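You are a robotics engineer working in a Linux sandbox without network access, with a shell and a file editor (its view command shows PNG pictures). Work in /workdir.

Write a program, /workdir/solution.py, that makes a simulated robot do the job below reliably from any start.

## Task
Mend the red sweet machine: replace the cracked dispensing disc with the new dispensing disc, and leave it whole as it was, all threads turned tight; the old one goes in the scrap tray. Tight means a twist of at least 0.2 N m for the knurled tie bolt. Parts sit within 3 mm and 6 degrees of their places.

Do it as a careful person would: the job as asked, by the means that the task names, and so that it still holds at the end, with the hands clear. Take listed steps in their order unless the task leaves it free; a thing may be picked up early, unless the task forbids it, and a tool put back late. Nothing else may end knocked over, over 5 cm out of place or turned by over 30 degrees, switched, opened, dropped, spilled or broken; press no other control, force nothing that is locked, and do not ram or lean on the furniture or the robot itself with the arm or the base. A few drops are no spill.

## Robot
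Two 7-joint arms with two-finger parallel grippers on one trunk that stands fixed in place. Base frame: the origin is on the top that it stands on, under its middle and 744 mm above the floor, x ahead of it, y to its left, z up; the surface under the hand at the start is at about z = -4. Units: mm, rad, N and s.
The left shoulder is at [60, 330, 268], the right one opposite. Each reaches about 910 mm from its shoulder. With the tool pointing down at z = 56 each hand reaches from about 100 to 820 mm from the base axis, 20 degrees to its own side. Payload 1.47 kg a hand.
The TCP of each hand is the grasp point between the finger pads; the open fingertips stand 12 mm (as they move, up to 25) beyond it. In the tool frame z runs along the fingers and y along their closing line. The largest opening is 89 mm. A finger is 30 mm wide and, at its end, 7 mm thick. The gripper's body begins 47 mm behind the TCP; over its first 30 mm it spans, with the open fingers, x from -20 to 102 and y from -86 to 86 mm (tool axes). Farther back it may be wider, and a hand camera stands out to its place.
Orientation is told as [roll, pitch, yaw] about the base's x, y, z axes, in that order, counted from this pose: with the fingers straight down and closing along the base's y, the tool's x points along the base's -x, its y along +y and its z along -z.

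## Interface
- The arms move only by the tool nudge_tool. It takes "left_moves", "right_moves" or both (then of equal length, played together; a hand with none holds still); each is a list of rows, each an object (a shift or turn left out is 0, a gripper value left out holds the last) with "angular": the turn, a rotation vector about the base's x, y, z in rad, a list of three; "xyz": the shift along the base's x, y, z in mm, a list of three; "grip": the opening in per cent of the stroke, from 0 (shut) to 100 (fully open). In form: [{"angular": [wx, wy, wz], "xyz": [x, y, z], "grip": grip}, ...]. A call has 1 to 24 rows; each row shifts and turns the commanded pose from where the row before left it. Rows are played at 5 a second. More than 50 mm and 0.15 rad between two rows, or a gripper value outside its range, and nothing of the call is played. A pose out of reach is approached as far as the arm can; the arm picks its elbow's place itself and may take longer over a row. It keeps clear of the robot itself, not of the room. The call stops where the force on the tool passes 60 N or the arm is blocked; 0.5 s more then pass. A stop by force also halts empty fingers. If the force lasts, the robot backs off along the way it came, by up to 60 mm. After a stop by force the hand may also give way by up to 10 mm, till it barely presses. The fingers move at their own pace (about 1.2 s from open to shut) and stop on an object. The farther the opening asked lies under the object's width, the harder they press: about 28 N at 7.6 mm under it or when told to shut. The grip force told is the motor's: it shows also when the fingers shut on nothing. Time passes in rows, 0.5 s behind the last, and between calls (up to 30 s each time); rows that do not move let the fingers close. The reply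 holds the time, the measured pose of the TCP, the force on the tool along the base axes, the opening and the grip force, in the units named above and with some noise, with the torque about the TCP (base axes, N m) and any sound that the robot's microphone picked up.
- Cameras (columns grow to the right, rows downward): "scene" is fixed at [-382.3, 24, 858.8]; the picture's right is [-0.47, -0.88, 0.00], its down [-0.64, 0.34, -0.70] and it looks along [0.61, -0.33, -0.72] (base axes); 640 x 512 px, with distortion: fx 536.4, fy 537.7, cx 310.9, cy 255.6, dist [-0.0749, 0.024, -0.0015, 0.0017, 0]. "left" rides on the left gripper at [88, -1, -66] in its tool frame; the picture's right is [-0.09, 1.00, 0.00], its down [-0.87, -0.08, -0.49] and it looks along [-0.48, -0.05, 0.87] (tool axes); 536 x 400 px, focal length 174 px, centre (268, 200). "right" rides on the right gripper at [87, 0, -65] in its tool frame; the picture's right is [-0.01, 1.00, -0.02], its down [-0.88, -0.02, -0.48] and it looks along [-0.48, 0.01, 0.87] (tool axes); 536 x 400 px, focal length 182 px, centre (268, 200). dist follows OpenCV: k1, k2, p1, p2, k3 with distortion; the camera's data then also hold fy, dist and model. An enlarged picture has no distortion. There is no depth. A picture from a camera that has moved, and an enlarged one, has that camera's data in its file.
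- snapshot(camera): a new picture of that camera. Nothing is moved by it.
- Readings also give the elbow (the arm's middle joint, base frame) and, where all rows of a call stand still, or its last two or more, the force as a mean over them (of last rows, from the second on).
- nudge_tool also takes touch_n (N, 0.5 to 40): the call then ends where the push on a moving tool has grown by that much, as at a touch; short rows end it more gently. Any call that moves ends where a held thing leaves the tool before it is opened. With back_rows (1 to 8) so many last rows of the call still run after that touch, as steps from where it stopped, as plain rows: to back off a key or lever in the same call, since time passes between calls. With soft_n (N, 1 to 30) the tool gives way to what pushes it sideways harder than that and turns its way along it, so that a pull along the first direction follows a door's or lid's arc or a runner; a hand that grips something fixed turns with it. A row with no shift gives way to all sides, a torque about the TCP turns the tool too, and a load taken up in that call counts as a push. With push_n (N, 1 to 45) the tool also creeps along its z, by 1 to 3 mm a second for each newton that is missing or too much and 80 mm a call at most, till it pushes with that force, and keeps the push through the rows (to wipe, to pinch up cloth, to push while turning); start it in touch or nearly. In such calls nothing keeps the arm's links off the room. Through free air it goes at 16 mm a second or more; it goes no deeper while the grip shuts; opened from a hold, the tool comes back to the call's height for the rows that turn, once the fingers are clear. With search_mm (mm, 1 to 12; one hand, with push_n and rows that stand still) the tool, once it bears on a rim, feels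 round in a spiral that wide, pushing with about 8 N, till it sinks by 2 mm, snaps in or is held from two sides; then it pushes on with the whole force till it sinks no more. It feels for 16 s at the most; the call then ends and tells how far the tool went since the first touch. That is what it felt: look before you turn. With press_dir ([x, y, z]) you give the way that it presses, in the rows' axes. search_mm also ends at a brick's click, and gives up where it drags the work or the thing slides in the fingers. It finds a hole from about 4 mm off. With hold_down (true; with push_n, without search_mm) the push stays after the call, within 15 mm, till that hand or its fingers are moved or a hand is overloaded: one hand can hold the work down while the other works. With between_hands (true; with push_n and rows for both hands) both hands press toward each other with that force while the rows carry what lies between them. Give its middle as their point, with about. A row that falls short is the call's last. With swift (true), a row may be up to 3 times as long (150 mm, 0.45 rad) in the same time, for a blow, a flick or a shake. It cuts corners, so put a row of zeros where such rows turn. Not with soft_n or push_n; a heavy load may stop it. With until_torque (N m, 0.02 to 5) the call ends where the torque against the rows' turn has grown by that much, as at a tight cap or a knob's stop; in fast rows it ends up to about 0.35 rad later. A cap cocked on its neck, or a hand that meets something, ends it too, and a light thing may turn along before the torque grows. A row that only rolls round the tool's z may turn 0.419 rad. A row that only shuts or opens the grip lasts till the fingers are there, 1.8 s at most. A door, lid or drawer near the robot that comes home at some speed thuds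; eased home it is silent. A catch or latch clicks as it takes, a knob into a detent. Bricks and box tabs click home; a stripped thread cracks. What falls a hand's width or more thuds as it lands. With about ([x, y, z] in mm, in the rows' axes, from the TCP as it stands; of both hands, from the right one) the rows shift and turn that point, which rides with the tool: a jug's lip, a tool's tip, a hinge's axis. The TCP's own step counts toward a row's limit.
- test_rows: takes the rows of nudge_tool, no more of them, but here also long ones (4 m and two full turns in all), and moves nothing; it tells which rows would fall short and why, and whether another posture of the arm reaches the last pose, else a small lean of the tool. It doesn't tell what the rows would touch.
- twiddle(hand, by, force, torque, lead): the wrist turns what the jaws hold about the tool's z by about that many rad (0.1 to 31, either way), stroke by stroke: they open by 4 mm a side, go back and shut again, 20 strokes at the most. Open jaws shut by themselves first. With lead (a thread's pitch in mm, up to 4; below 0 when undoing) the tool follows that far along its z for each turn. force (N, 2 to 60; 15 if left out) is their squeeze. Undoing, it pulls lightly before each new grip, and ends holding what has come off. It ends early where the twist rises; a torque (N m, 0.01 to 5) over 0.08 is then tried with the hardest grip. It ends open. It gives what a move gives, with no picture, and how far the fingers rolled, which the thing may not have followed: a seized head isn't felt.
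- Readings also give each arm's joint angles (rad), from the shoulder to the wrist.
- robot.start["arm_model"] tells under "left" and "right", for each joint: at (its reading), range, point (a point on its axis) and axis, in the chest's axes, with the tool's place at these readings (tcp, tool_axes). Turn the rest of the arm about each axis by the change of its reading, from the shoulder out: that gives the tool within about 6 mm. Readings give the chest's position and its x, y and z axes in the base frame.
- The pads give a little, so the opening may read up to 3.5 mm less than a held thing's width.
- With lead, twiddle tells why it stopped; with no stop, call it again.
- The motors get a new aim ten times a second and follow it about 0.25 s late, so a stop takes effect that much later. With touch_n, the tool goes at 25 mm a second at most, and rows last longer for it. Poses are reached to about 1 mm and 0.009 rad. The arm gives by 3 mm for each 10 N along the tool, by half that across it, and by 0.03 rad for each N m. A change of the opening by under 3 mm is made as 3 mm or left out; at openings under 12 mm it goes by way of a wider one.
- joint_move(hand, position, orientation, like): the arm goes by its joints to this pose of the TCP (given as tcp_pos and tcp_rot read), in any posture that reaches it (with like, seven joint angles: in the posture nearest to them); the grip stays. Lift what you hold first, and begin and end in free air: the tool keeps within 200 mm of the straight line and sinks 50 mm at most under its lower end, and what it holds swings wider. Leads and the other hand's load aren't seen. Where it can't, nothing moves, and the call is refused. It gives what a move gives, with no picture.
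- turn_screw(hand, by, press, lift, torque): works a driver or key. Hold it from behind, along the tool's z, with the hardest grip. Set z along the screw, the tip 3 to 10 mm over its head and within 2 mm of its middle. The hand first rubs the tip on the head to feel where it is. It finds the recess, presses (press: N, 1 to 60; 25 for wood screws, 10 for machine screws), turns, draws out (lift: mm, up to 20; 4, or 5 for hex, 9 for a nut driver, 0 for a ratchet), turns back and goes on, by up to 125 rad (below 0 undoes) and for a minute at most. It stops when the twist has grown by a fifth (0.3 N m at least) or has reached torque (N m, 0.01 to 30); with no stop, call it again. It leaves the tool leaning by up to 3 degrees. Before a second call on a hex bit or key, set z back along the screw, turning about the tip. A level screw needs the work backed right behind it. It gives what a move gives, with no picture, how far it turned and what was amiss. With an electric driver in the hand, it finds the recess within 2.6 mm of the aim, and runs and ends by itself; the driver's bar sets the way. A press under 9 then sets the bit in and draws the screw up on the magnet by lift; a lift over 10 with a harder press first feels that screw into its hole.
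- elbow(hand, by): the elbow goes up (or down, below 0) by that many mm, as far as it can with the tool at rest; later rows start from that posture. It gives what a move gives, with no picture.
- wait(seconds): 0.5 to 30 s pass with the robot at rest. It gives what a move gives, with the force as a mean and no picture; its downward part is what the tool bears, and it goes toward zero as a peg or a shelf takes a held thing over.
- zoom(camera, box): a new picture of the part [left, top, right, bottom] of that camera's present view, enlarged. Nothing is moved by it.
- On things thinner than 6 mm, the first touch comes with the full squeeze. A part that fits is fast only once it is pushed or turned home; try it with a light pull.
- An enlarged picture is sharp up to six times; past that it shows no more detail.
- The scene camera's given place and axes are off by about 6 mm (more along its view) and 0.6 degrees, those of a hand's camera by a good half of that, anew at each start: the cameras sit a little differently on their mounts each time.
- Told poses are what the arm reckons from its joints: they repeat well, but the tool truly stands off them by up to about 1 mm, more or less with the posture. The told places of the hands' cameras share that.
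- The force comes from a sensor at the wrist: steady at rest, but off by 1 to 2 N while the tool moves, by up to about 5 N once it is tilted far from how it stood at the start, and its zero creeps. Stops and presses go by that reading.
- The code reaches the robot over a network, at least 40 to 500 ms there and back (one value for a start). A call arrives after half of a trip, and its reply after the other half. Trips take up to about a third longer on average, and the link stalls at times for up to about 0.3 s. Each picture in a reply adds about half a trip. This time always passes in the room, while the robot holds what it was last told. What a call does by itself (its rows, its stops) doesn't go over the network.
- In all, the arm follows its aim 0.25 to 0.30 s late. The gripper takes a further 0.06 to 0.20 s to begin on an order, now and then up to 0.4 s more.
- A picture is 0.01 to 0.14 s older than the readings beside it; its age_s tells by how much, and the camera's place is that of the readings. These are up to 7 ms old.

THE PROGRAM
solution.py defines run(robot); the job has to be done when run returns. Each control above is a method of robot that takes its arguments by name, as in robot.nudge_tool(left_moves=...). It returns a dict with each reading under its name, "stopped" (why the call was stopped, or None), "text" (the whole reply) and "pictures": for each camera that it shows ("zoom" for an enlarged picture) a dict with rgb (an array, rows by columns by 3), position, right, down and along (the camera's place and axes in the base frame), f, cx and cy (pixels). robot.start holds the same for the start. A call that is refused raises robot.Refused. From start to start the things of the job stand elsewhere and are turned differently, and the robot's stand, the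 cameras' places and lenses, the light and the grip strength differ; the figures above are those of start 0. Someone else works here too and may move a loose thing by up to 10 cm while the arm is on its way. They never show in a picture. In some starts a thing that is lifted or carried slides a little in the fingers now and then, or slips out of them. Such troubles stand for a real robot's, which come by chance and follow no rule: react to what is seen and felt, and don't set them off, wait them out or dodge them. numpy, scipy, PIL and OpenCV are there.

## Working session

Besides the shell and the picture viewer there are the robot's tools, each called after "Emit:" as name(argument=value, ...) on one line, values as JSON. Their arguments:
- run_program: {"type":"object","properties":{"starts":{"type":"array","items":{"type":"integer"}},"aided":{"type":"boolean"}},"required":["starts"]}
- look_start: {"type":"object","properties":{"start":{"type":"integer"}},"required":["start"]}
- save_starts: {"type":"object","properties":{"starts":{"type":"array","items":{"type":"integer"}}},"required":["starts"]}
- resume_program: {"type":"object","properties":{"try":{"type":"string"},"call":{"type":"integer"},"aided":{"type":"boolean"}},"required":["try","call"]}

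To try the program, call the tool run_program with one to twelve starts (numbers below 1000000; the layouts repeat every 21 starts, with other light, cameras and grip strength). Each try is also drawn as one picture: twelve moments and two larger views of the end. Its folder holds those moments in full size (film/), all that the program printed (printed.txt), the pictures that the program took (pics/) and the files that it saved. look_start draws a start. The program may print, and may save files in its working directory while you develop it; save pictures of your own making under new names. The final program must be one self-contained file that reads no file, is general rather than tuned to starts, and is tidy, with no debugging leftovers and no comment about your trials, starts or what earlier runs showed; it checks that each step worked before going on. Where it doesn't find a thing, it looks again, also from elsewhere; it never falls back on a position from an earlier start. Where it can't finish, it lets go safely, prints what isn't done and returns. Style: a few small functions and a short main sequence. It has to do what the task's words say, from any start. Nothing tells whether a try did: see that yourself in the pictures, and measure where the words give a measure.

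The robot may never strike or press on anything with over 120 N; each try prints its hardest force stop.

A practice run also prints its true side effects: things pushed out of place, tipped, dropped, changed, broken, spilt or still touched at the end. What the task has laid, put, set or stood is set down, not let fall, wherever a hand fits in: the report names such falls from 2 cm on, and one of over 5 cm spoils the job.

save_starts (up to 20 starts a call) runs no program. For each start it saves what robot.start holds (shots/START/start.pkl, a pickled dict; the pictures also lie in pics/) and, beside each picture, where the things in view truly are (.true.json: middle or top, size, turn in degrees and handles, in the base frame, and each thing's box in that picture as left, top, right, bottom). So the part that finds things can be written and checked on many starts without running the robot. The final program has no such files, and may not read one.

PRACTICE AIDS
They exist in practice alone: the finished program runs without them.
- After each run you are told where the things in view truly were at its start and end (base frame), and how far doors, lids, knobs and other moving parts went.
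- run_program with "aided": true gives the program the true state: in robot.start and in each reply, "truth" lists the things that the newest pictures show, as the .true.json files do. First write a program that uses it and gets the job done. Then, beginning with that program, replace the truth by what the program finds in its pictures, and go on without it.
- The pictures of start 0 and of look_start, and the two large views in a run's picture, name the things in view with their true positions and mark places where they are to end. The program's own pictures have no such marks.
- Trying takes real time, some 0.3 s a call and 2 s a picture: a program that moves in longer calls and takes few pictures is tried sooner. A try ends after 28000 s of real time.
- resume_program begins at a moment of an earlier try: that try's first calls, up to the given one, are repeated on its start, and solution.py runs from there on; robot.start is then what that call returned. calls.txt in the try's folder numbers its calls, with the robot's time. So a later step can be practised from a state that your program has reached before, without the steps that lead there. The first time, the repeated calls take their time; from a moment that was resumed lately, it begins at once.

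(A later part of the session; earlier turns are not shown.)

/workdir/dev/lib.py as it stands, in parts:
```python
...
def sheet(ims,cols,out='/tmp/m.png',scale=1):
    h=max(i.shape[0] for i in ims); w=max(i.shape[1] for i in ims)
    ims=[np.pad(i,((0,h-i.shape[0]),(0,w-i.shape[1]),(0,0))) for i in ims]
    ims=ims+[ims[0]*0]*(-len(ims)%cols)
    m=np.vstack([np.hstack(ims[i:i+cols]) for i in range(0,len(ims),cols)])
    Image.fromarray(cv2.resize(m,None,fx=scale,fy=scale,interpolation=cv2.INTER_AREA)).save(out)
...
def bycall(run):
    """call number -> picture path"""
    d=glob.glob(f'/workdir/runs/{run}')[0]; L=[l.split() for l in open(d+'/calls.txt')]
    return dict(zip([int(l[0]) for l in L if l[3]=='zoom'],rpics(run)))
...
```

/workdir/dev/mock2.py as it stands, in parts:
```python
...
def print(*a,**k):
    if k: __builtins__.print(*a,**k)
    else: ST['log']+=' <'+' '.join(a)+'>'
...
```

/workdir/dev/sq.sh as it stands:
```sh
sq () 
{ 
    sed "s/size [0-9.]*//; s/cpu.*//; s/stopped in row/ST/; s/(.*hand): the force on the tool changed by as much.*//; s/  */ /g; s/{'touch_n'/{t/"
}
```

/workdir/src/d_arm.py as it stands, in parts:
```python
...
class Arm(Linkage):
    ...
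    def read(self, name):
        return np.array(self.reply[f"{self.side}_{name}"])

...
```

```bash
cd /workdir && source dev/sq.sh; for s in 100 101 104 109; do echo "#### $s"; sed -n '/DROP/,$p' runs/028_start$s/log.txt | grep -v ' \. \| end \|Not done' | sq | cut -c1-170 | uniq -f2 | awk '!(/=====/ && seen[$0]++)' | head -42; done
```

```text
#### 100
134 275.2 DROP collar from4/6
134 275.2 PRINT Trying again: dropped on purpose.
135 276.5 ===== take_off collar
149 310.9 study collar wide 0.45 close 0.45 tilt 0 (np.False_, False) err [-0.78 -0.19 0.33] true yaw 108.0 tilt 0 z [-7.0, 26.0]
151 318.5 measure collar True score 0.48 [227.44 91.19 -6.72] yaw -165.1 moved [ 0.22 -0.62 -0.18] err [-0.56 -0.81 0.15] true yaw 108.0 tilt 0 z [-7.0, 26.0] 
151 318.5 find_again collar None score 0.48 [227.44 91.19 -6.72] yaw -165.1 moved [58.2 83.69 -0.4 ] err [-0.56 -0.81 0.15] true yaw 108.0 tilt 0 z [-7.0, 26.0] 
153 325.4 measure collar True score 0.52 [227.15 91.69 -6.91] yaw -165.1 moved [-0.29 0.5 -0.19] err [-0.85 -0.31 -0.04] true yaw 108.0 tilt 0 z [-7.0, 26.0] 
163 345.9 measure collar True score 0.42 [235.63 203.93 -7.09] yaw 45.0 moved [ 0.62 -0.2 -0.77] err [-0.37 -1.07 -0.22] true yaw -42.0 tilt 0 z [-7.0, 26.0] 
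163 345.9 ===== take_off brush plate
165 350.8 measure brush plate True score 0.50 [ 160.5 -121.41 89.37] yaw -164.5 moved [0.53 0.33 0.13] err [ 0.5 -0.41 1.27] true yaw -165.0 tilt 0 z [89.0, 114.0] 
175 370.1 measure brush plate True score 0.61 [ 360.65 -443.21 -6.42] yaw 44.5 moved [ 0.21 0.31 -0.1 ] err [-0.35 -0.21 0.48] true yaw 45.0 tilt 0 z [-7.0, 18.0] 
175 370.1 ===== note_turn_of cracked disc
177 373.6 measure cracked disc True score 0.60 [ 160.47 -120.98 75.7 ] yaw -44.6 moved [ 0.32 0.32 -0.54] err [0.47 0.02 0.09] true yaw -165.0 tilt 0 z [76.0, 104.0] 
177 373.6 ===== scrap cracked disc
180 378.9 measure scrap tray True score 0.48 [ 225.55 -593.05 -6.32] yaw -85.2 moved [-0.75 1.55 0. ] err [-9.45 1.95 -0.44] true yaw -85.0 tilt 0 z [-7.0, 25.0] 
183 388.3 measure cracked disc True score 0.62 [ 159.93 -120.62 75.89] yaw -44.6 moved [-0.54 0.36 0.19] err [-0.07 0.38 0.28] true yaw -165.0 tilt 0 z [76.0, 104.0] 
188 397.3 DROP cracked disc lift5
188 397.3 PRINT Trying again: dropped on purpose.
189 398.8 ===== scrap cracked disc
191 401.6 measure scrap tray True score 0.53 [ 227.96 -595.05 -6.32] yaw -85.2 moved [ 2.41 -2. 0. ] err [-7.04 -0.05 -0.44] true yaw -85.0 tilt 0 z [-7.0, 25.0] 
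210 451.2 study cracked disc wide 0.59 close 0.56 tilt 0 (np.False_, False) err [-0.12 -0.3 0.92] true yaw -165.0 tilt 0 z [76.0, 104.0]
212 456.9 measure cracked disc True score 0.62 [ 160.35 -121.77 75.57] yaw -45.2 moved [ 0.47 -0.47 -0.96] err [ 0.35 -0.77 -0.04] true yaw -165.0 tilt 0 z [76.0, 104.0] 
212 456.9 find_again cracked disc None score 0.62 [ 160.35 -121.77 75.57] yaw -45.2 moved [ 0.23 -0.9 -0.68] err [ 0.35 -0.77 -0.04] true yaw -165.0 tilt 0 z [76.0, 104.0
214 463.6 measure cracked disc True score 0.62 [ 160.1 -121.47 75.9 ] yaw -45.2 moved [-0.26 0.3 0.33] err [ 0.1 -0.47 0.29] true yaw -165.0 tilt 0 z [76.0, 104.0] 
225 483.5 measure cracked disc True score 0.67 [ 227.45 -594.94 -2.82] yaw 134.6 moved [-0.5 0.11 -0.5 ] err [-0.55 1.06 0.57] true yaw 15.0 tilt 0 z [-3.0, 26.0] 
227 485.5 measure scrap tray True score 0.47 [ 238.01 -592.57 -6.32] yaw -85.2 moved [10.06 2.48 0. ] err [ 3.01 2.43 -0.44] true yaw -85.0 tilt 0 z [-7.0, 25.0] 
227 485.5 ===== fit new disc
229 491.1 measure new disc True score 0.65 [ 130.74 -443.21 -7.02] yaw -3.4 moved [-0.13 -0.17 0.23] err [-1.26 -0.21 0.37] true yaw 117.0 tilt 0 z [-7.0, 21.0] 
237 505.5 DROP new disc to1/5
237 505.5 PRINT Trying again: dropped on purpose.
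238 506.8 ===== fit new disc
252 535.2 study new disc wide 0.30 close 0.23 tilt 134 (np.True_, True) err [-144.76 293.16 48.26] true yaw 41.0 tilt 0 z [-7.0, 21.0]
267 568.1 study new disc wide 0.28 close 0.30 tilt 104 (np.True_, False) err [-22.05 295.75 73.31] true yaw 41.0 tilt 0 z [-7.0, 21.0]
267 568.1 find_again new disc None score 0.21 [134.14 -55.79 83.71] yaw -82.0 moved [-26.03 65.6 7.46] err [-22.05 295.75 73.31] true yaw 41.0 tilt 0 z [-7.0, 21.0] 
267 568.1 NOPLAN new disc
269 578.5 ===== fit new disc
269 578.5 NOPLAN new disc
270 581.5 ===== fit new disc
270 581.5 NOPLAN new disc
271 586.8 ===== fit new disc
271 586.8 NOPLAN new disc
272 589.7 ===== fit new disc
#### 101
142 278.3 DROP collar lift7
142 278.3 PRINT Trying again: dropped on purpose.
143 279.8 ===== take_off collar
164 327.4 study collar wide 0.35 close 0.46 tilt 49 (np.True_, False) err [-0.59 0.79 -0.16] true yaw 98.0 tilt 48 z [16.0, 153.0]
164 327.4 find_again collar None score 0.28 [138.76 -86.95 72.91] yaw 82.7 moved [27.4 29.19 2.69] err [-0.59 0.79 -0.16] true yaw 98.0 tilt 48 z [16.0, 153.0] 
165 354.7 PICK askew collar 48.54560549732333 err [-0.59 0.79 -0.16] true yaw 98.0 tilt 48 z [16.0, 153.0]
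176 376.2 measure collar True score 0.41 [ 87.45 112. -10.34] yaw 135.0 moved [1.02 1.32 0.34] err [-0.55 1. 0.17] true yaw 169.0 tilt 0 z [-10.0, 23.0] 
176 376.2 ===== take_off brush plate
178 380.1 measure brush plate True score 0.45 [ 112.53 -114.96 83.89] yaw 98.1 moved [1.43 1. 0.68] err [-0.47 1.04 -0.48] true yaw 99.0 tilt 0 z [84.0, 109.0] 
189 399.5 measure brush plate True score 0.63 [-211.3 -420.48 -9.57] yaw 114.3 moved [-0.38 -0.52 1.11] err [-0.3 -0.48 0.05] true yaw 115.0 tilt 0 z [-10.0, 15.0] 
189 399.5 ===== note_turn_of cracked disc
192 403.3 measure cracked disc True score 0.62 [ 111.07 -116.2 70.38] yaw -26.4 moved [-1.04 -0.82 0.25] err [-1.93 -0.2 -0.54] true yaw 94.0 tilt 0 z [71.0, 98.0] 
192 403.3 ===== scrap cracked disc
194 406.1 measure scrap tray True score 0.51 [309.04 215.35 -10.68] yaw 36.0 moved [ 0.27 -0.09 0. ] err [ 2.04 -0.65 -0.32] true yaw 37.0 tilt 0 z [-10.0, 20.0] 
196 414.1 measure cracked disc True score 0.63 [ 111.82 -115.87 70.62] yaw -26.6 moved [0.75 0.33 0.24] err [-1.18 0.13 -0.3 ] true yaw 94.0 tilt 0 z [71.0, 98.0] 
207 434.1 measure cracked disc True score 0.69 [308.52 215.33 -7.02] yaw 95.6 moved [-0.52 -0.02 -0.34] err [-0.48 0.33 -0.94] true yaw -144.0 tilt 0 z [-6.0, 22.0] 
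209 436.0 measure scrap tray True score 0.51 [306.95 217.08 -10.68] yaw 36.1 moved [-2.09 1.73 0. ] err [-0.05 1.08 -0.32] true yaw 37.0 tilt 0 z [-10.0, 20.0] 
209 436.0 ===== fit new disc
211 444.4 measure new disc True score 0.62 [318.61 -41.76 -10.42] yaw -55.9 moved [-0.16 -1.01 0.12] err [-0.39 -0.76 -0.34] true yaw -55.0 tilt 0 z [-10.0, 18.0] 
217 453.6 held new disc None score 0.48 [0.22 0.44 0.38] [0.75] err [-1.1 0.5 0.12] true yaw -26.0 tilt 1 z [184.0, 213.0]
223 463.5 measure new disc True score 0.63 [ 112.17 -116.85 70.52] yaw -26.2 moved [ 0.49 -1. 0.39] err [-0.83 0.15 -0.4 ] true yaw -26.0 tilt 0 z [71.0, 98.0] 
223 463.5 ===== fit brush plate
226 468.6 measure brush plate True score 0.58 [-211.66 -420.17 -9.32] yaw 114.3 moved [-0.36 0.31 0.25] err [-0.66 -0.17 0.3 ] true yaw 115.0 tilt 0 z [-10.0, 15.0] 
235 485.1 DROP brush plate to2/5
235 485.1 PRINT Trying again: dropped on purpose.
236 486.5 ===== fit brush plate
250 514.0 study brush plate wide 0.50 close 0.58 tilt 0 (np.False_, False) err [-1.24 0.89 -1.12] true yaw -68.0 tilt 0 z [-10.0, 15.0]
263 544.5 study brush plate wide 0.34 close 0.29 tilt 171 (np.True_, True) err [-108.46 69.5 69.52] true yaw -68.0 tilt 0 z [-10.0, 15.0]
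265 551.1 measure brush plate True score 0.61 [ 222.87 -183.17 -9.98] yaw -69.0 moved [0.11 0.94 0.77] err [-1.13 1.83 -0.35] true yaw -68.0 tilt 0 z [-10.0, 15.0] 
265 551.1 find_again brush plate None score 0.61 [ 222.87 -183.17 -9.98] yaw -69.0 moved [110.94 -66.82 -93.32] err [-1.13 1.83 -0.35] true yaw -68.0 tilt 0 z [-10.0, 15.
265 551.1 NOPLAN brush plate
267 555.2 ===== fit brush plate
267 555.2 NOPLAN brush plate
268 557.5 ===== fit brush plate
268 557.5 NOPLAN brush plate
269 559.1 ===== fit brush plate
269 559.1 NOPLAN brush plate
270 560.6 ===== fit brush plate
270 560.6 NOPLAN brush plate
271 562.3 ===== fit brush plate
271 562.3 NOPLAN brush plate
272 563.9 ===== fit brush plate
#### 104
 96 209.1 DROP tie bolt from0/6
 96 209.1 PRINT Trying again: dropped on purpose.
 97 210.5 ===== take_off tie bolt
109 243.4 study tie bolt wide 0.27 close 0.38 tilt 85 (np.False_, False) err [1.18 0.74 0.67] true yaw -101.0 tilt 84 z [-26.0, 25.0]
111 251.2 measure tie bolt True score 0.36 [ 624.95 -190.88 4.56] yaw -15.1 moved [ 0.2 -0.64 0. ] err [ 1.22 -0.49 0.67] true yaw -101.0 tilt 84 z [-26.0, 25.0] 
111 251.2 find_again tie bolt None score 0.36 [ 624.95 -190.88 4.56] yaw -15.1 moved [153.53 -27.94 -0.28] err [ 1.22 -0.49 0.67] true yaw -101.0 tilt 84 z [-26.0, 25.0] 
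111 251.2 NOPLAN tie bolt
113 258.7 ===== take_off tie bolt
113 258.7 NOPLAN tie bolt
114 260.1 ===== take_off tie bolt
114 260.1 NOPLAN tie bolt
115 261.5 ===== take_off tie bolt
115 261.5 NOPLAN tie bolt
116 262.9 ===== take_off tie bolt
116 262.9 NOPLAN tie bolt
117 264.5 ===== take_off tie bolt
117 264.5 NOPLAN tie bolt
118 266.0 ===== take_off tie bolt
118 266.0 NOPLAN tie bolt
119 267.7 ===== take_off tie bolt
119 267.7 NOPLAN tie bolt
120 269.2 ===== take_off tie bolt
120 269.2 NOPLAN tie bolt
121 270.6 ===== take_off tie bolt
121 270.6 NOPLAN tie bolt
122 271.9 ===== take_off tie bolt
122 271.9 NOPLAN tie bolt
#### 109
132 290.2 DROP collar flip
132 290.2 PRINT Trying again: dropped on purpose.
138 305.1 ===== take_off collar
140 309.2 measure collar True score 0.33 [326.59 39.79 -5.43] yaw 147.3 moved [12.98 0.22 -0.34] err [ 0.59 -0.21 -0.13] true yaw 116.0 tilt 0 z [-5.0, 27.0] 
150 328.2 measure collar True score 0.42 [ 510.69 -327.17 -5.81] yaw 81.9 moved [-0.02 1.43 -0.71] err [-0.31 -0.17 -0.5 ] true yaw 50.0 tilt 0 z [-5.0, 27.0] 
150 328.2 ===== take_off brush plate
152 333.4 measure brush plate True score 0.52 [150.85 102.72 86.97] yaw -77.5 moved [ 0.5 -0.4 -0.16] err [ 0.85 -0.28 -0.56] true yaw -77.0 tilt 0 z [88.0, 112.0] 
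158 345.6 DROP brush plate from3/6
158 345.6 PRINT Trying again: dropped on purpose.
159 347.1 ===== take_off brush plate
171 377.2 study brush plate wide 0.57 close 0.63 tilt 0 (np.False_, False) err [ 0.32 -0.41 0.16] true yaw -111.0 tilt 0 z [-5.0, 20.0]
173 383.2 measure brush plate True score 0.59 [248.21 -80.78 -4.95] yaw -111.0 moved [-0.12 -0.37 0.36] err [ 0.21 -0.78 0.52] true yaw -111.0 tilt 0 z [-5.0, 20.0] 
173 383.2 find_again brush plate None score 0.59 [248.21 -80.78 -4.95] yaw -111.0 moved [ -21.16 -131.96 0.14] err [ 0.21 -0.78 0.52] true yaw -111.0 tilt 0 z [-5.0, 20.0
175 386.8 measure brush plate True score 0.62 [248.26 -80.7 -5.38] yaw -110.9 moved [ 0.05 0.08 -0.42] err [ 0.26 -0.7 0.1 ] true yaw -111.0 tilt 0 z [-5.0, 20.0] 
185 406.4 measure brush plate True score 0.61 [313.27 38.45 -5.6 ] yaw 147.4 moved [-0.34 -1.12 -0.5 ] err [ 0.27 -0.55 -0.13] true yaw 147.0 tilt 0 z [-5.0, 20.0] 
185 406.4 ===== note_turn_of cracked disc
187 409.5 measure cracked disc True score 0.62 [150.07 102.97 74. ] yaw 42.5 moved [-0.58 0.09 -0.71] err [ 0.07 -0.03 -1.09] true yaw -77.0 tilt 0 z [75.0, 102.0] 
187 409.5 ===== scrap cracked disc
189 413.4 measure scrap tray True score 0.55 [ 300.65 -360.97 -5.1 ] yaw -71.7 moved [-3.47 1.34 0. ] err [-1.35 0.03 2.03] true yaw -72.0 tilt 0 z [-5.0, 23.0] 
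191 421.8 measure cracked disc True score 0.62 [150.07 103.1 74.08] yaw 42.6 moved [0. 0.13 0.07] err [ 0.07 0.1 -1.01] true yaw -77.0 tilt 0 z [75.0, 102.0] 
202 443.0 measure cracked disc True score 0.68 [ 301.38 -361.64 -2.27] yaw -31.4 moved [ 0.73 -0.67 -1.18] err [-0.62 0.36 -0.37] true yaw -151.0 tilt 0 z [-1.0, 26.0] 
204 445.9 measure scrap tray True score 0.50 [ 301.28 -363.08 -5.1 ] yaw -71.5 moved [ 0.64 -2.12 0. ] err [-0.72 -2.08 2.03] true yaw -72.0 tilt 0 z [-5.0, 23.0] 
204 445.9 ===== fit new disc
206 452.6 measure new disc True score 0.65 [ 152.02 -155.71 -5.66] yaw -51.4 moved [0.18 0.22 0.22] err [ 0.02 0.29 -0.75] true yaw -51.0 tilt 0 z [-5.0, 22.0] 
214 468.9 DROP new disc to1/5
214 468.9 PRINT Trying again: dropped on purpose.
215 470.5 ===== fit new disc
230 505.7 study new disc wide 0.39 close 0.18 tilt 119 (np.True_, False) err [-52.67 441.36 5.1 ] true yaw -73.0 tilt 0 z [-5.0, 22.0]
260 591.4 study new disc wide 0.37 close 0.28 tilt 101 (np.True_, False) err [ 1.75 330.65 56.17] true yaw -73.0 tilt 0 z [-5.0, 22.0]
260 591.4 find_again new disc None score 0.20 [127.64 169.93 67.9 ] yaw -77.5 moved [-22.58 66.92 -6.81] err [ 1.75 330.65 56.17] true yaw -73.0 tilt 0 z [-5.0, 22.0] 
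260 591.4 NOPLAN new disc
262 602.0 ===== fit new disc
262 602.0 NOPLAN new disc
263 607.3 ===== fit new disc
263 607.3 NOPLAN new disc
264 612.8 ===== fit new disc
264 612.8 NOPLAN new disc
265 617.2 ===== fit new disc
265 617.2 NOPLAN new disc
266 621.8 ===== fit new disc
266 621.8 NOPLAN new disc
267 626.2 ===== fit new disc
```

```bash
cd /workdir && source dev/sq.sh; cat > dev/ev.sh <<'E'
# events of a run from the first mishap on
sed -n '/DROP\|PRINT/,$p' runs/$1/log.txt | grep 'DROP\|PRINT\|study\|PICK\|NOPLAN\|REFUSED\|DRIFT\|CRASH\|False score' | grep -v 'Not done\|on purpose' | sed 's/size [0-9.]*//; s/cpu.*//; s/  */ /g; s/np\.\|Trying again: //g; s/true yaw [-0-9.]* //' | cut -d' ' -f2- | cut -c1-140 | uniq -f2 | head -${2:-40}
E
for s in 102 103 105 107 108 111 112; do echo "#### $s"; bash dev/ev.sh 028_start$s 24; done
```

```text
#### 102
197.7 DROP tie bolt from2/6
224.0 study tie bolt wide 0.39 close 0.38 tilt 85 (False_, False) err [-0.32 0.35 0.62] tilt 84 z [-23.0, 30.0]
317.1 REFUSED joint_move [ 1.03 0.76 -0.6 2.69 1.46 2.24 2.89] [136.1 -43.46 124.08] it found no way there; nothing moved
325.4 DROP collar flip
350.7 DRIFT 23 gap -43 [ 0.5 1.15 -0.21 0.49 0.2 1.51 2.78] [ 0.51 1.23 -0.38 0.35 0.36 1.58 2.77]
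354.1 PRINT stopped (right hand): the force on the tool passed its limit at 70 N (the readings are from after the stop); the commanded pose 
505.4 study collar wide 0.40 close 0.52 tilt 51 (True_, False) err [-447.21 336.81 50.32] tilt 0 z [-3.0, 30.0]
505.4 NOPLAN collar
#### 103
275.1 DROP lid from0/6
346.4 study lid wide 0.28 close 0.25 tilt 5 (True_, False) err [-102.35 -289.17 72.55] tilt 0 z [-7.0, 30.0]
379.9 study lid wide 0.29 close 0.22 tilt 103 (True_, False) err [-141.83 -252.84 8.28] tilt 0 z [-7.0, 30.0]
407.7 study lid wide 0.29 close 0.25 tilt 109 (True_, False) err [ -11.17 -469.12 -4.8 ] tilt 0 z [-7.0, 30.0]
448.8 study lid wide 0.56 close 0.57 tilt 0 (False_, False) err [-0.07 -0.55 0.4 ] tilt 0 z [-7.0, 30.0]
532.1 DROP collar flip
563.2 study collar wide 0.41 close 0.42 tilt 0 (False_, False) err [ 0.61 -0.21 0.2 ] tilt 0 z [-7.0, 25.0]
578.5 PRINT the fingers met something on their way to the collar.
611.8 study collar wide 0.42 close 0.42 tilt 0 (False_, False) err [ 0.39 -0.98 -0.14] tilt 0 z [-7.0, 25.0]
763.2 REFUSED joint_move [ 2.19 -0.83 -0.08 2.57 0.44 1.63 -2. ] [-131.3 -223.07 295.55] it found no way there; nothing moved
806.1 DROP collar to0/5
842.1 study collar wide 0.27 close 0.41 tilt 179 (True_, True) err [ 62.27 -22.15 -209.84] tilt 15 z [183.0, 253.0]
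859.2 NOPLAN collar
884.0 measure collar False score 0.06 [ 153.48 -238.07 24.55] yaw -138.5 moved [0. 0. 0.] err [ 62.27 -22.15 -209.84] tilt 15 z [183.0, 253.
986.1 study collar wide 0.31 close 0.24 tilt 178 (True_, True) err [ 61.49 -18.91 -213.97] tilt 15 z [183.0, 253.0]
1030.7 study collar wide 0.37 close 0.52 tilt 115 (True_, False) err [-261.21 -277.86 -193.78] tilt 15 z [183.0, 253.0]
1054.9 PRINT the collar was not seen from enough sides.
1059.9 NOPLAN collar
1105.1 PICK askew collar 82.38007259797688 err [-261.21 -277.86 -193.78] tilt 15 z [183.0, 253.0]
1113.5 PRINT the fingers did not close on the collar.
1260.9 study collar wide 0.28 close 0.41 tilt 180 (True_, True) err [ 62.91 -21.86 -209.15] tilt 15 z [183.0, 253.0]
1260.9 NOPLAN collar
1280.9 measure collar False score 0.06 [ 154.01 -237.81 25.24] yaw 38.1 moved [0. 0. 0.] err [ 62.91 -21.86 -209.15] tilt 15 z [183.0, 253.0
1377.7 study collar wide 0.37 close 0.26 tilt 178 (True_, True) err [ 59.7 -18.62 -211.95] tilt 15 z [183.0, 253.0]
#### 105
97 210.7 DROP tie bolt from4/6
242.5 study tie bolt wide 0.36 close 0.40 tilt 85 (False_, False) err [-0.34 0.04 -0.4 ] tilt 84 z [-21.0, 31.0]
353.1 DROP collar flip
448.9 REFUSED joint_move [ 0.96 0.26 -0.31 2.34 1.07 2.24 -2.69] [103.56 -23.83 289.47] it found no way there; nothing moved
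448.9 REFUSED joint_move [ 1.11 0.3 -0.4 2.39 1.01 2.23 -2.8 ] [ 73.22 -43.59 265.71] it found no way there; nothing moved
467.3 REFUSED joint_move [ 0.79 0.13 0.08 1.92 1.58 2.17 -1.97] [111.3 105.68 499.45] it found no way there; nothing moved
467.3 REFUSED joint_move [ 0.78 -0.03 0.05 1.83 1.8 1.84 -1.74] [153.03 147.46 616.32] it found no way there; nothing moved
474.3 REFUSED joint_move [ 1.26 0.19 -0.04 1.89 1.64 2.06 -2. ] [-39.34 141.44 487.89] it found no way there; nothing moved
478.3 DROP cracked disc flip
522.2 study cracked disc wide 0.55 close 0.59 tilt 0 (False_, False) err [-0.31 -0.12 1.64] tilt 0 z [-4.0, 23.0]
#### 107
248.9 PRINT the globe slipped out of the fingers.
282.7 study globe wide 0.24 close 0.20 tilt 0 (False_, False) err [-11.45 249.56 17.84] tilt 90 z [-20.0, 141.0]
322.9 PRINT the fingers did not close on the globe.
360.6 study globe wide 0.26 close 0.18 tilt 0 (False_, False) err [-11.37 250.2 18.35] tilt 90 z [-20.0, 141.0]
401.2 PRINT the fingers did not close on the globe.
437.8 study globe wide 0.27 close 0.19 tilt 0 (False_, False) err [-12.05 249.87 17.57] tilt 90 z [-20.0, 141.0]
482.9 PRINT the fingers did not close on the globe.
514.9 study globe wide 0.23 close 0.19 tilt 0 (False_, False) err [-10.73 249.16 17.89] tilt 90 z [-20.0, 141.0]
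559.0 PRINT the fingers did not close on the globe.
593.4 study globe wide 0.24 close 0.18 tilt 0 (False_, False) err [-11.19 248.36 18.9 ] tilt 90 z [-20.0, 141.0]
634.8 PRINT the fingers did not close on the globe.
669.8 study globe wide 0.23 close 0.19 tilt 0 (False_, False) err [-10.77 249.12 17.91] tilt 90 z [-20.0, 141.0]
710.3 PRINT the fingers did not close on the globe.
750.4 study globe wide 0.22 close 0.20 tilt 10 (True_, False) err [-18.64 250.73 14.98] tilt 90 z [-20.0, 141.0]
795.5 PICK askew globe 9.677370937735262 err [-18.64 250.73 14.98] tilt 90 z [-20.0, 141.0]
805.2 PRINT the globe slipped out of the fingers.
839.7 study globe wide 0.24 close 0.20 tilt 0 (False_, False) err [-10.31 251.49 18.02] tilt 90 z [-20.0, 141.0]
881.1 PRINT the fingers did not close on the globe.
918.1 study globe wide 0.26 close 0.20 tilt 0 (False_, False) err [ -7.59 249.79 18.35] tilt 90 z [-20.0, 141.0]
960.0 PRINT the fingers did not close on the globe.
999.0 study globe wide 0.23 close 0.20 tilt 0 (False_, False) err [ -8.91 250.58 17.66] tilt 90 z [-20.0, 141.0]
1037.2 PRINT the fingers did not close on the globe.
1071.0 study globe wide 0.23 close 0.20 tilt 0 (False_, False) err [ -7.11 255.81 18.41] tilt 90 z [-20.0, 141.0]
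1110.8 PRINT the fingers did not close on the globe.
#### 108
287.9 DROP collar flip
287.9 REFUSED joint_move [ 0.86 0.78 -0.16 0.98 0.05 1.18 1.14] [584.65 160.32 225.58] it found no way there; nothing moved
287.9 REFUSED joint_move [ 0.47 0.79 -0.08 0.85 0.05 1.5 1.62] [667.09 -47.01 245.62] it found no way there; nothing moved
429.0 DROP brush plate to3/5
484.8 study brush plate wide 0.50 close 0.60 tilt 12 (True_, False) err [ 0.25 -0.19 0.24] tilt 12 z [92.0, 143.0]
484.8 NOPLAN brush plate
526.8 PICK askew brush plate 48.97280058616807 err [-0.45 -0.18 -0.46] tilt 12 z [92.0, 143.0]
647.2 DROP tie bolt to4/5
677.6 study tie bolt wide 0.27 close 0.23 tilt 112 (True_, False) err [ -5.64 -14.08 32.91] tilt 84 z [-17.0, 27.0]
731.2 study tie bolt wide 0.37 close 0.41 tilt 85 (False_, False) err [ 0.01 -0.25 -0.78] tilt 84 z [-17.0, 27.0]
742.9 NOPLAN tie bolt
808.9 DRIFT 1 gap -6 [ 1.44 0.11 -0.12 1.84 0.01 1.19 2.96] [ 1.44 0.11 -0.12 1.84 0.01 1.19 2.96]
821.0 DRIFT 1 gap -6 [ 1.42 0.11 -0.1 1.84 0.01 1.18 2.96] [ 1.42 0.12 -0.1 1.84 0.01 1.19 2.96]
832.9 DRIFT 1 gap -6 [ 1.42 0.12 -0.1 1.83 0.01 1.19 2.96] [ 1.4 0.12 -0.08 1.84 0.01 1.19 2.96]
843.9 DRIFT 1 gap -7 [ 1.38 0.11 -0.06 1.84 -0. 1.18 2.96] [ 1.38 0.11 -0.06 1.85 0. 1.18 2.97]
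860.6 DRIFT 8 gap -8 [ 1.39 0.11 -0.07 1.85 0.01 1.17 2.96] [ 1.27 0.11 0.06 1.85 -0. 1.18 2.98]
878.1 DRIFT 1 gap -11 [ 1.18 0.11 0.15 1.85 -0.02 1.17 2.99] [ 1.19 0.12 0.14 1.85 -0.02 1.18 2.99]
894.1 DRIFT 5 gap -11 [ 1.2 0.12 0.12 1.85 -0.01 1.18 2.98] [ 1.13 0.12 0.2 1.85 -0.02 1.18 2.99]
#### 111
311.6 DROP collar lift7
369.3 study collar wide 0.45 close 0.43 tilt 40 (True_, False) err [0.28 0.01 0.02] tilt 40 z [24.0, 148.0]
398.6 PICK askew collar 40.2091333068004 err [0.28 0.01 0.02] tilt 40 z [24.0, 148.0]
405.1 PRINT the fingers met something on their way to the collar.
460.6 study collar wide 0.46 close 0.48 tilt 40 (True_, False) err [ 0.19 0.06 -0.1 ] tilt 40 z [24.0, 148.0]
491.1 PICK askew collar 40.48444210086876 err [ 0.19 0.06 -0.1 ] tilt 40 z [24.0, 148.0]
497.7 PRINT the fingers met something on their way to the collar.
555.4 study collar wide 0.39 close 0.47 tilt 41 (True_, False) err [ 0.2 -0.34 -0.4 ] tilt 41 z [23.0, 148.0]
584.2 PICK askew collar 40.9408479312358 err [ 0.2 -0.34 -0.4 ] tilt 41 z [23.0, 148.0]
590.8 PRINT the fingers met something on their way to the collar.
647.0 study collar wide 0.39 close 0.47 tilt 41 (True_, False) err [ 0.73 -0.34 0.36] tilt 41 z [23.0, 148.0]
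676.2 PICK askew collar 41.11667792972823 err [ 0.73 -0.34 0.36] tilt 41 z [23.0, 148.0]
686.0 PRINT the fingers did not close on the collar.
740.5 study collar wide 0.44 close 0.42 tilt 41 (True_, False) err [ 0.96 -0.4 -0.24] tilt 41 z [24.0, 148.0]
768.5 PICK askew collar 40.67902127602808 err [ 0.96 -0.4 -0.24] tilt 41 z [24.0, 148.0]
846.0 DROP cracked disc lift4
882.4 study cracked disc wide 0.28 close 0.21 tilt 118 (True_, False) err [ 121.04 -115.61 -65.58] tilt 0 z [71.0, 98.0]
919.7 study cracked disc wide 0.47 close 0.54 tilt 0 (False_, False) err [ 0.84 -0.2 0.65] tilt 0 z [71.0, 98.0]
1003.4 DROP brush plate to4/5
1036.0 study brush plate wide 0.27 close 0.26 tilt 119 (True_, False) err [ 53.82 -36.65 -75.4 ] tilt 11 z [89.0, 130.0]
1071.5 study brush plate wide 0.50 close 0.62 tilt 11 (True_, False) err [ 0.41 -0.54 -0.33] tilt 11 z [89.0, 130.0]
1078.7 PICK askew brush plate 10.781956055862244 err [ 0.41 -0.54 -0.33] tilt 11 z [89.0, 130.0]
#### 112
326.4 DROP collar lift8
378.0 study collar wide 0.41 close 0.47 tilt 19 (True_, False) err [-0.22 0.05 0.79] tilt 19 z [79.0, 148.0]
407.9 PICK askew collar 18.589458535509003 err [-0.22 0.05 0.79] tilt 19 z [79.0, 148.0]
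461.9 DROP brush plate flip
533.0 study brush plate wide 0.51 close 0.53 tilt 162 (True_, True) err [ 0.69 -0.14 -0.51] tilt 162 z [-21.0, 31.0]
541.5 PICK askew brush plate upturned 35.53683938303844 err [ 0.69 -0.14 -0.51] tilt 162 z [-21.0, 31.0]
566.0 PRINT the place for the brush plate is not as it was seen.
646.4 study brush plate wide 0.40 close 0.21 tilt 137 (True_, True) err [ 1.61 -56.51 -117.32] tilt 95 z [49.0, 176.0]
681.8 study brush plate wide 0.45 close 0.13 tilt 93 (True_, False) err [ 34.17 53.41 -114.06] tilt 95 z [50.0, 178.0]
714.8 study brush plate wide 0.26 close 0.40 tilt 127 (True_, True) err [ 38.96 -2.81 -115.89] tilt 94 z [51.0, 178.0]
723.7 PICK askew brush plate upturned 38.16193494963922 err [ 10.96 -51.81 -98.89] tilt 57 z [36.0, 157.0]
734.6 PRINT the brush plate slipped out of the fingers.
774.7 study brush plate wide 0.48 close 0.51 tilt 161 (True_, True) err [0.11 0.08 0.19] tilt 162 z [-21.0, 31.0]
783.8 PICK askew brush plate upturned 34.54769186439623 err [0.11 0.08 0.19] tilt 162 z [-21.0, 31.0]
808.8 PRINT the place for the brush plate is not as it was seen.
857.3 REFUSED joint_move [-1.85 -0.09 0.57 1.72 0.03 1.6 -0.24] [192.21 737.3 364.88] it found no way there; nothing moved
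890.5 study brush plate wide 0.41 close 0.29 tilt 136 (True_, True) err [ -72.8 39.62 -103.12] tilt 95 z [47.0, 168.0]
900.0 PICK askew brush plate upturned 47.06178285422293 err [-55.8 36.62 -89.12] tilt 49 z [36.0, 149.0]
911.0 PRINT the brush plate slipped out of the fingers.
945.9 study brush plate wide 0.28 close 0.38 tilt 92 (True_, False) err [532.4 -85. 737.62] tilt 0 z [-741.0, -715.0]
945.9 NOPLAN brush plate
```

```bash
cd /workdir && source dev/sq.sh; awk '$2>312 && $2<366' runs/028_start102/log.txt | sq | cut -c1-200; echo; awk '$2>533 && $2<600' runs/028_start112/log.txt | sq | cut -c1-200; echo;  awk '$2>563 && $2<580' runs/028_start103/log.txt | sq | cut -c1-200; echo;  awk '$2>390 && $2<406 || $2>676 && $2<687|| $2>768 && $2<782' runs/028_start111/log.txt | sq | cut -c1-200
```

```text
160 312.9 . nudge r 1r [0. 0. 0.] 0.00 > [ 523.2 -178.5 117.7] F [ 0.5 -0.9 0.9] T [-0.03 -0.04 0. ] w 17.2 
161 315.3 . nudge r 9r [ 0. 0. 115.] 0.00 > [ 523. -177.9 233. ] F [ 0.2 -0.3 -1. ] T [ 0.04 -0.03 -0.02] w 17.2 
162 317.1 . joint r [ 0.43 -0.2 0.21 2.16 0.04 1.18 2.72] > [391.9 -76.3 258.4] F [ 0.4 -0.9 -0.6] T [ 0.07 0.01 -0.01] w 17.2 
162 317.1 REFUSED joint_move [ 1.03 0.76 -0.6 2.69 1.46 2.24 2.89] [136.1 -43.46 124.08] it found no way there; nothing moved
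163 319.8 . joint r [ 0.45 -0.15 -0.44 3.01 1.19 1.24 2.52] > [ 201.1 -124.2 100.6] F [ 0.6 -0.2 -0.2] T [-0.19 0.03 0.06] w 17.2 
164 321.6 . joint r [ 1. 0.74 -0.56 2.69 1.46 2.22 2.89] > [135.4 -43.2 124.2] F [ 0.7 0. -0.3] T [-0.18 -0.05 0.09] w 17.2 
165 323.4 . nudge r 3r [ 42.8 -75.1 0. ] 0.00 > [ 178.1 -119.4 123.7] F [ 0.7 0.1 -0.4] T [-0.15 -0.06 0.11] w 62.4 
166 325.4 . nudge r 1r [0. 0. 0.] 0.00 > [ 178.2 -119. 123.8] F [0.6 0.3 1.2] T [-0.19 -0.06 0.09] w 17.2 
166 325.4 DROP collar flip
166 325.4 PRINT Trying again: dropped on purpose.
167 327.9 . joint r [ 0.77 0.74 -0.91 2.56 0.64 2.28 2.73] > [ 152.4 -217.3 178.8] F [ 0.7 0.4 -0.5] T [-0.14 -0.07 0.1 ] w 17.2 
168 330.8 . joint r [ 0.52 0.43 -0.76 1.04 0.29 1.77 2.11] > [ 609.1 -320.1 411.7] F [ 0.2 -0.2 -0.6] T [-0.01 -0.01 -0.02] w 17.2 
169 332.3 . joint r [ 0.59 1.06 -0.41 0.68 0.35 1.45 2.72] > [695.6 -28.3 152.1] F [ 0.3 -0.3 -0.5] T [ 0. 0. -0.01] w 17.2 
170 333.5 . nudge r 3r [ 0.7 -0.6 -69.4] 0.00 > [696.7 -29.3 84.2] F [ 0.3 -0.2 -0.3] T [-0.01 0. -0.01] w 17.2 
171 337.2 . nudge r 24r [ 0. 0. -70.3] 0.00 {t: 3} > [696.3 -29.4 44.8] F [ 0.2 -0.3 0.3] T [ 0. 0.04 -0.01] w 17.2 ST 16 
172 338.4 . nudge r 1r [0. 0. 0.] 0.00 > [696.3 -29.4 44.8] F [ 0. -0.4 0.9] T [ 0.06 0. -0.01] w 30.0 
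173 339.9 . nudge r 4r [ 0. 0. 110.] 0.00 > [696.7 -30. 155.2] F [ 0.1 -0.3 0.8] T [ 0.04 0.02 -0.01] w 30.0 
173 339.9 ===== take_off collar
174 342.2 . joint r [ 0.53 1.02 -0.22 0.71 0.19 1.42 2.77] > [695.7 -28.8 152.7] F [ 0.1 -0.2 0.5] T [ 0.03 0.03 -0.01] w 30.0 
175 342.2 measure collar True score 0.43 [671.22 13.71 -6.54] yaw -65.4 moved [ 7.89 7.87 -0.62] err [ 0.22 0.71 -0.09] true yaw -102.0 tilt 0 z [-6.0, 27.0] 
176 344.2 . nudge r 3r [ 8.5 7.7 -93.7] 0.00 > [703.7 -21.5 58.9] F [ 0. -0.5 0.3] T [ 0.06 0. -0.01] w 30.0 
177 346.0 . nudge r 6r [ 0.5 0.4 -21.9] 0.00 {t: 4} > [705.1 -20.6 37.3] F [ 0.2 -0.4 0.8] T [ 0.06 0.02 -0.01] w 30.0 
178 347.4 . nudge r 1r [0. 0. 0.] 0.00 > [705.2 -20.6 37.3] F [ 0.2 -0.4 0.8] T [ 0.06 -0.03 -0.02] w 17.2 
179 350.7 . nudge r 9r [ 0. 0. 115.] 0.00 > [702.9 -21.6 151.8] F [ 0.2 -0.3 -0.4] T [ 0. -0.02 -0.01] w 17.2 
179 350.7 DRIFT 23 gap -43 [ 0.5 1.15 -0.21 0.49 0.2 1.51 2.78] [ 0.51 1.23 -0.38 0.35 0.36 1.58 2.77]
180 354.1 . joint r [ 1.06 -0.35 0.13 2.51 -0.08 0.95 2.54] > [211.5 -3. 189.9] F [4.1 1.7 1.2] T [-0.24 0.01 -0.09] w 17.6 stopped (right hand): the force on the tool passed its limit at 70 N (the re
180 354.1 . dev 0.15 [-0.1 0.05 0.1 -0.15 -0.09 0.08 0.12] [30.08 24.97 37.24]
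180 354.1 PRINT Trying again: stopped (right hand): the force on the tool passed its limit at 70 N (the readings are from after the stop); the commanded pose is now the measured one.
181 356.2 . joint r [ 1.98 -0.81 -0.65 2.57 -0.56 1.29 2.6 ] > [188.5 -55.2 228.7] F [ 4.6 -0.5 2.3] T [ 0.06 -0.07 0.06] w 7.6 stopped (right hand): the force on the tool passed its limit at 94 N (th
181 356.2 . dev 0.26 [-0.26 0.25 0.25 -0.21 0.23 -0.01 0.05] [53.84 25.58 75.78]
182 357.6 . joint r [ 1.75 -1.05 -0.8 2.63 -0.7 1.42 2.38] > [ 270.9 -147.8 210.3] F [ 0.4 -0.7 4.3] T [-0.08 0.12 0.08] w 0.0 stopped (right hand): the force on the tool passed its limit at 73 N (the
182 357.6 . dev 0.2 [ 0.2 0.16 0.14 -0.16 0.16 -0. 0.08] [-7.87 60.6 57.38]
183 359.2 . nudge r 1r [0. 0. 0.] 0.00 > [ 270.9 -148.1 210.3] F [ 0.1 -0.4 1.1] T [ 0.03 0.04 -0.01] w 24.0 
183 359.2 ===== take_off collar
184 361.7 . joint r [ 0.39 -1.14 -0.18 2.62 -0.07 1.63 1.88] > [ 232.3 -296.6 298.2] F [0.2 0. 0.5] T [ 0. 0.04 -0.01] w 24.0 
186 364.7 . joint r [ 0.63 -0.34 0.01 2.17 0.02 1.42 0.12] > [ 337.9 -113.8 297.8] F [ 0.1 -0.5 0.6] T [ 0.08 0.01 -0.02] w 24.0 

198 541.5 . joint l [-0.74 -0.72 -1.25 2.61 -0.22 1.28 -0.89] > [ 30.5 564.6 132.9] F [ 0.7 0.1 -0.6] T [-0.02 0.05 -0.04] w 24.1 
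198 541.5 PICK askew brush plate upturned 35.53683938303844 err [ 0.69 -0.14 -0.51] true yaw 17.0 tilt 162 z [-21.0, 31.0]
199 543.1 . nudge l 1r [ 17.3 -10.3 -28.6] -0.00 > [ 47.9 554.5 104. ] F [ 0.5 0.1 -0.7] T [-0.03 0.01 -0.02] w 31.8 
200 548.0 . nudge l 20r [ 39.7 -24.1 -64.8] -0.00 {t: 4} > [ 88. 530.6 40.4] F [ 0.4 0.1 -0.5] T [-0.02 0.01 -0.03] w 31.8 
201 549.8 . nudge l 1r [0. 0. 0.] 0.00 > [ 88.2 530.8 41.6] F [0.7 0.2 2.9] T [-0.18 -0.16 -0.01] w 11.9 
202 552.5 . nudge l 9r [ 0. 0. 115.] 0.00 > [ 88. 530.3 155.3] F [ 0.6 0.3 -1. ] T [-0.05 0.03 -0.07] w 5.9 
203 556.9 . joint l [-0.75 0.48 -0.36 1.82 -0.23 2.04 1.21] > [139.1 622.6 195.4] F [ 0.6 0.2 -1.2] T [-0.06 0.1 -0.04] w 5.9 
204 558.4 . nudge l 3r [ 0.5 2.1 -69.2] 0.00 > [139.2 624.4 126.2] F [ 0.6 0. -1.1] T [-0.04 0.09 -0.06] w 5.9 
205 564.1 . nudge l 24r [ 0. 0. -70.3] 0.00 {t: 3} > [139.6 624.7 56.7] F [ 0.7 0.4 -0.1] T [-0.12 0.18 -0.07] w 5.9 
206 566.0 . nudge l 5r [ 0. 0. -14.7] 0.00 {t: 3} > [140.1 624.8 42.4] F [0.5 0.1 0.1] T [-0.14 0.17 -0.03] w 4.5 
206 566.0 PRINT Trying again: the place for the brush plate is not as it was seen.
207 567.5 . nudge l 3r [ 0. 0. 40.] 0.00 > [140. 624.6 82.3] F [ 0.5 0.1 -1.6] T [-0.1 0.15 -0.04] w 4.5 
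208 569.0 . nudge l 3r [ 0. 0. 40.] 0.00 > [139.5 624.3 121.7] F [ 0.5 0.3 -1.5] T [-0.1 0.12 -0.01] w 4.5 
209 571.6 . joint l [-0.96 0.69 -0.44 1.68 -0.3 1.91 1.05] > [ 38.2 692.4 149.5] F [ 0.5 0.3 -1.1] T [-0.07 0.09 -0.03] w 4.5 
210 575.2 . joint l [-1.13 0.57 -0.62 1.77 0.94 2.05 2.02] > [213.2 713.6 196.6] F [ 0.9 0.3 -1. ] T [-0.05 -0.02 -0.12] w 4.5 
211 576.7 . nudge l 3r [ -0.3 0. -70.4] 0.00 > [213.1 713.6 125.2] F [ 0.7 0.5 -1. ] T [-0.06 -0.03 -0.13] w 4.5 
212 582.4 . nudge l 24r [ 0. 0. -70.3] 0.00 {t: 3} > [212.8 713.5 56.1] F [ 0.8 0.3 -0.8] T [-0.04 -0.01 -0.12] w 4.5 
213 584.3 . nudge l 5r [ 0. 0. -14.7] 0.00 {t: 3} > [212.7 713.7 42.1] F [0.7 0.7 0.5] T [-0.09 -0.08 -0.12] w 4.5 
214 586.0 . nudge l 3r [ 0. 0. 40.] 0.00 > [212.4 713.7 81.5] F [ 0.7 0.6 -0.6] T [-0.03 -0.01 -0.12] w 4.5 
215 587.5 . nudge l 3r [ 0. 0. 40.] 0.00 > [213. 712.8 121.3] F [ 0.9 0.3 -0.8] T [-0.03 0. -0.12] w 4.5 
216 589.7 . joint l [-1.21 0.43 -0.76 1.99 0.59 2.08 1.74] > [ 88.4 623.3 196.6] F [ 1.1 0.3 -0.6] T [-0.02 0.03 -0.13] w 4.5 
217 591.2 . nudge l 3r [ 0.3 -0.1 -70.4] -0.01 > [ 89.4 623.1 125.2] F [ 0.6 0.5 -0.6] T [-0.03 -0.01 -0.12] w 4.5 
218 596.9 . nudge l 24r [ 0. 0. -70.3] 0.00 {t: 3} > [ 89.3 623.2 56.1] F [ 0.8 0.5 -0.8] T [-0.05 0. -0.12] w 4.5 
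219 598.8 . nudge l 5r [ 0. 0. -14.7] 0.00 {t: 3} > [ 89.3 623.1 41.4] F [0.6 0.4 0.2] T [-0.07 -0.04 -0.12] w 4.5 

270 563.2 . joint r [-0.58 -0.16 -0.01 2.46 0.13 1.09 0.37] > [ 342.7 -493.1 137.6] F [ 0.7 0.1 -0.7] T [0.02 0.11 0.03] w 24.0 
271 563.2 study collar wide 0.41 close 0.42 tilt 0 (np.False_, False) err [ 0.61 -0.21 0.2 ] true yaw -104.0 tilt 0 z [-7.0, 25.0]
272 571.0 . joint r [-0.42 -0.84 0.02 2.86 0. 1.02 0.12] > [ 297.3 -431.8 183.7] F [ 0.5 0.1 -0.2] T [-0.01 0.07 -0.01] w 24.0 
273 571.0 measure collar True score 0.44 [ 311.89 -440.3 -6.89] yaw 116.6 moved [ 0.28 -0.09 0.31] err [ 0.89 -0.3 0.5 ] true yaw -104.0 tilt 0 z [-7.0, 25.0] 
273 571.0 find_again collar None score 0.44 [ 311.89 -440.3 -6.89] yaw 116.6 moved [-50.68 93.32 -0.78] err [ 0.89 -0.3 0.5 ] true yaw -104.0 tilt 0 z [-7.0, 25.0] 
274 575.0 . joint r [-0.54 -0.55 -0.04 2.77 -0.02 0.92 -0.3 ] > [ 298.9 -486.3 152.2] F [ 0.8 0.3 -0.2] T [-0.03 0.1 0. ] w 24.0 
275 575.0 measure collar True score 0.44 [ 311.76 -440.25 -7.12] yaw 116.6 moved [-0.12 0.06 -0.23] err [ 0.76 -0.25 0.27] true yaw -104.0 tilt 0 z [-7.0, 25.0] 
276 577.0 . nudge r 3r [ 0.3 -0. -93.8] -0.00 > [ 299.2 -486. 57.3] F [0.3 0.6 0. ] T [-0.08 0.03 0.01] w 28.8 
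277 578.5 . nudge r 6r [ 0. -0.3 -20.9] 0.00 {t: 4} > [ 299.9 -486.3 49.9] F [0.4 0.3 0.6] T [-0.01 0.04 0. ] w 28.8 ST 4 
277 578.5 PRINT Trying again: the fingers met something on their way to the collar.

162 398.6 . joint l [-0.38 0.22 0.03 1.87 0.71 1.3 -0.56] > [566.7 366.4 225.6] F [-0.1 -0.3 -0.1] T [ 0.03 -0.02 0. ] w 24.1 
162 398.6 PICK askew collar 40.2091333068004 err [0.28 0.01 0.02] true yaw 138.0 tilt 40 z [24.0, 148.0]
163 400.1 . nudge l 1r [ 3.2 -22.4 -27. ] -0.00 > [570.2 343.9 198.6] F [-0.2 -0.1 0. ] T [ 0.01 -0.02 0.01] w 31.8 
164 405.1 . nudge l 20r [ 7. -51. -61.1] 0.00 {t: 4} > [575.7 296.8 140.5] F [-0.2 0. 0.2] T [ 0.03 -0.02 0.01] w 31.8 ST 20 
164 405.1 PRINT Trying again: the fingers met something on their way to the collar.
231 676.2 . joint l [-0.36 0.18 -0.01 1.95 0.74 1.28 -0.71] > [555.9 367.5 223.2] F [-0.3 0.3 -0.2] T [-0.05 -0.04 0. ] w 44.8 
231 676.2 PICK askew collar 41.11667792972823 err [ 0.73 -0.34 0.36] true yaw 140.0 tilt 41 z [23.0, 148.0]
232 677.9 . nudge l 1r [ 3.9 -23. -26.4] -0.00 > [559.4 344.9 197.2] F [-0.1 0.1 0. ] T [-0.02 -0.01 -0.02] w 31.5 
233 683.1 . nudge l 21r [ 10. -52.1 -60.7] -0.00 {t: 4} > [570. 293.6 138.2] F [ 0.2 -0.1 1.1] T [ 0.02 -0.05 0. ] w 31.5 ST 21 
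234 684.1 . nudge l 1r [-0.2 1.3 1.5] 0.00 > [569.5 294.9 139.2] F [-0.1 0.1 -0.2] T [-0.02 0.01 -0.02] w 31.5 
235 686.0 . nudge l 1r [0. 0. 0.] 0.00 > [570.2 292.5 144.4] F [-0.9 -2.9 6.6] T [-0.12 0.08 0. ] w 5.9 
235 686.0 PRINT Trying again: the fingers did not close on the collar.
256 768.5 . joint l [-0.36 0.21 -0. 1.9 0.72 1.3 2.51] > [562.6 367.9 224.5] F [-0.4 0.3 -0.3] T [-0.04 -0.04 0.01] w 24.1 
256 768.5 PICK askew collar 40.67902127602808 err [ 0.96 -0.4 -0.24] true yaw 137.0 tilt 41 z [24.0, 148.0]
257 770.1 . nudge l 1r [ 3. -22.8 -26.6] -0.00 > [565.2 344.6 198. ] F [-0.2 0.2 -0.1] T [-0.05 -0.03 -0.01] w 31.8 
258 774.9 . nudge l 20r [ 8.6 -51. -60.8] 0.00 {t: 4} > [573.4 295.6 138.9] F [-0.1 1.6 1.8] T [ 0.01 -0.07 0.02] w 31.8 
259 776.6 . nudge l 1r [0. 0. 0.] 0.00 > [573.1 294.1 138. ] F [-0.1 -1.7 0.7] T [-0.13 -0.06 -0.03] w 17.5 
260 779.2 . nudge l 9r [ 0. 0. 115.] 0.00 > [572.8 294.9 253.2] F [-0.2 0.4 -2. ] T [-0.09 -0.02 0. ] w 17.5 
261 781.5 . joint l [0.14 0.04 0.42 2.16 0.64 1.35 2.3 ] > [312.9 10.6 201.5] F [ 0. 0.1 -1.8] T [-0.01 0.03 -0.01] w 17.5 
```

```bash
cd /workdir && cat > /tmp/t.py <<'E'
exec(open('/workdir/dev/lib.py').read())
ims=[np.array(Image.open(bycall('028_start103')[275]))[...,:3], np.array(Image.open(bycall('028_start102')[175]))[...,:3]]
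F=sorted(glob.glob('runs/028_start102/film/*')); print(F)
ims+=[cv2.resize(np.array(Image.open(f))[...,:3],(536,400)) for f in (F[5],F[6])]
sheet(ims,2)
E
python3 /tmp/t.py; grep 'find_on_table' runs/028_start102/log.txt | cut -c1-150; grep 'joint l' runs/028_start102/log.txt | awk '$2<360' | tail -1
```

```text
['runs/028_start102/film/00_0s.png', 'runs/028_start102/film/01_48s.png', 'runs/028_start102/film/02_76s.png', 'runs/028_start102/film/03_104s.png', 'runs/028_start102/film/04_133s.png', 'runs/028_start102/film/05_174s.png', 'runs/028_start102/film/06_220s.png', 'runs/028_start102/film/07_273s.png', 'runs/028_start102/film/08_344s.png', 'runs/028_start102/film/09_427s.png', 'runs/028_start102/film/10_563s.png', 'runs/028_start102/film/11_698s.png']
 14   16.0 find_on_table machine None score 0.47 [ 478.72 -168.85  -11.  ] yaw -0.0 size 0.984  err [ 0.72  3.15 -5.  ] size 0.970 cpu 2.4
 14   16.0 find_on_table leaflet None score 0.41 [351.01  90.85  -0.08] yaw -19.5 size 0.951   cpu 6.4
 14   16.0 find_on_table new disc None score 0.43 [ 627.09 -340.97    1.  ] yaw -14.6 size 0.958  err [-2.91  0.03  6.89] true yaw 105.0 tilt 0 z [-6.
 14   16.0 find_on_table scrap tray None score 0.37 [ 666.47 -174.17  -11.  ] yaw 80.4 size 0.982   cpu 7.2
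 14   16.0 find_on_table bolt stand None score 0.46 [ 855.25 -411.05  -11.  ] yaw 26.5 size 0.951   cpu 7.6
 16   50.0    . joint l [-0.61 -0.93  0.46  2.15  0.38  1.85  2.58]  > [285.4 247.2 398.3] F [ 0.   0.2 -0.3] T [-0.02 -0.01  0.  ] w 88.8  
```

```bash
cd /workdir && sed -i 's/(F\[5\],F\[6\])/(F[8],F[9])/; s/; print(F)//' /tmp/t.py && python3 /tmp/t.py; sed -n 179,184p runs/028_start102/calls.txt | cut -c1-330
```

```text
179 350.7 s nudge_tool
180 354.1 s joint_move
181 356.2 s joint_move
182 357.6 s joint_move
183 359.2 s nudge_tool
184 361.7 s joint_move
```

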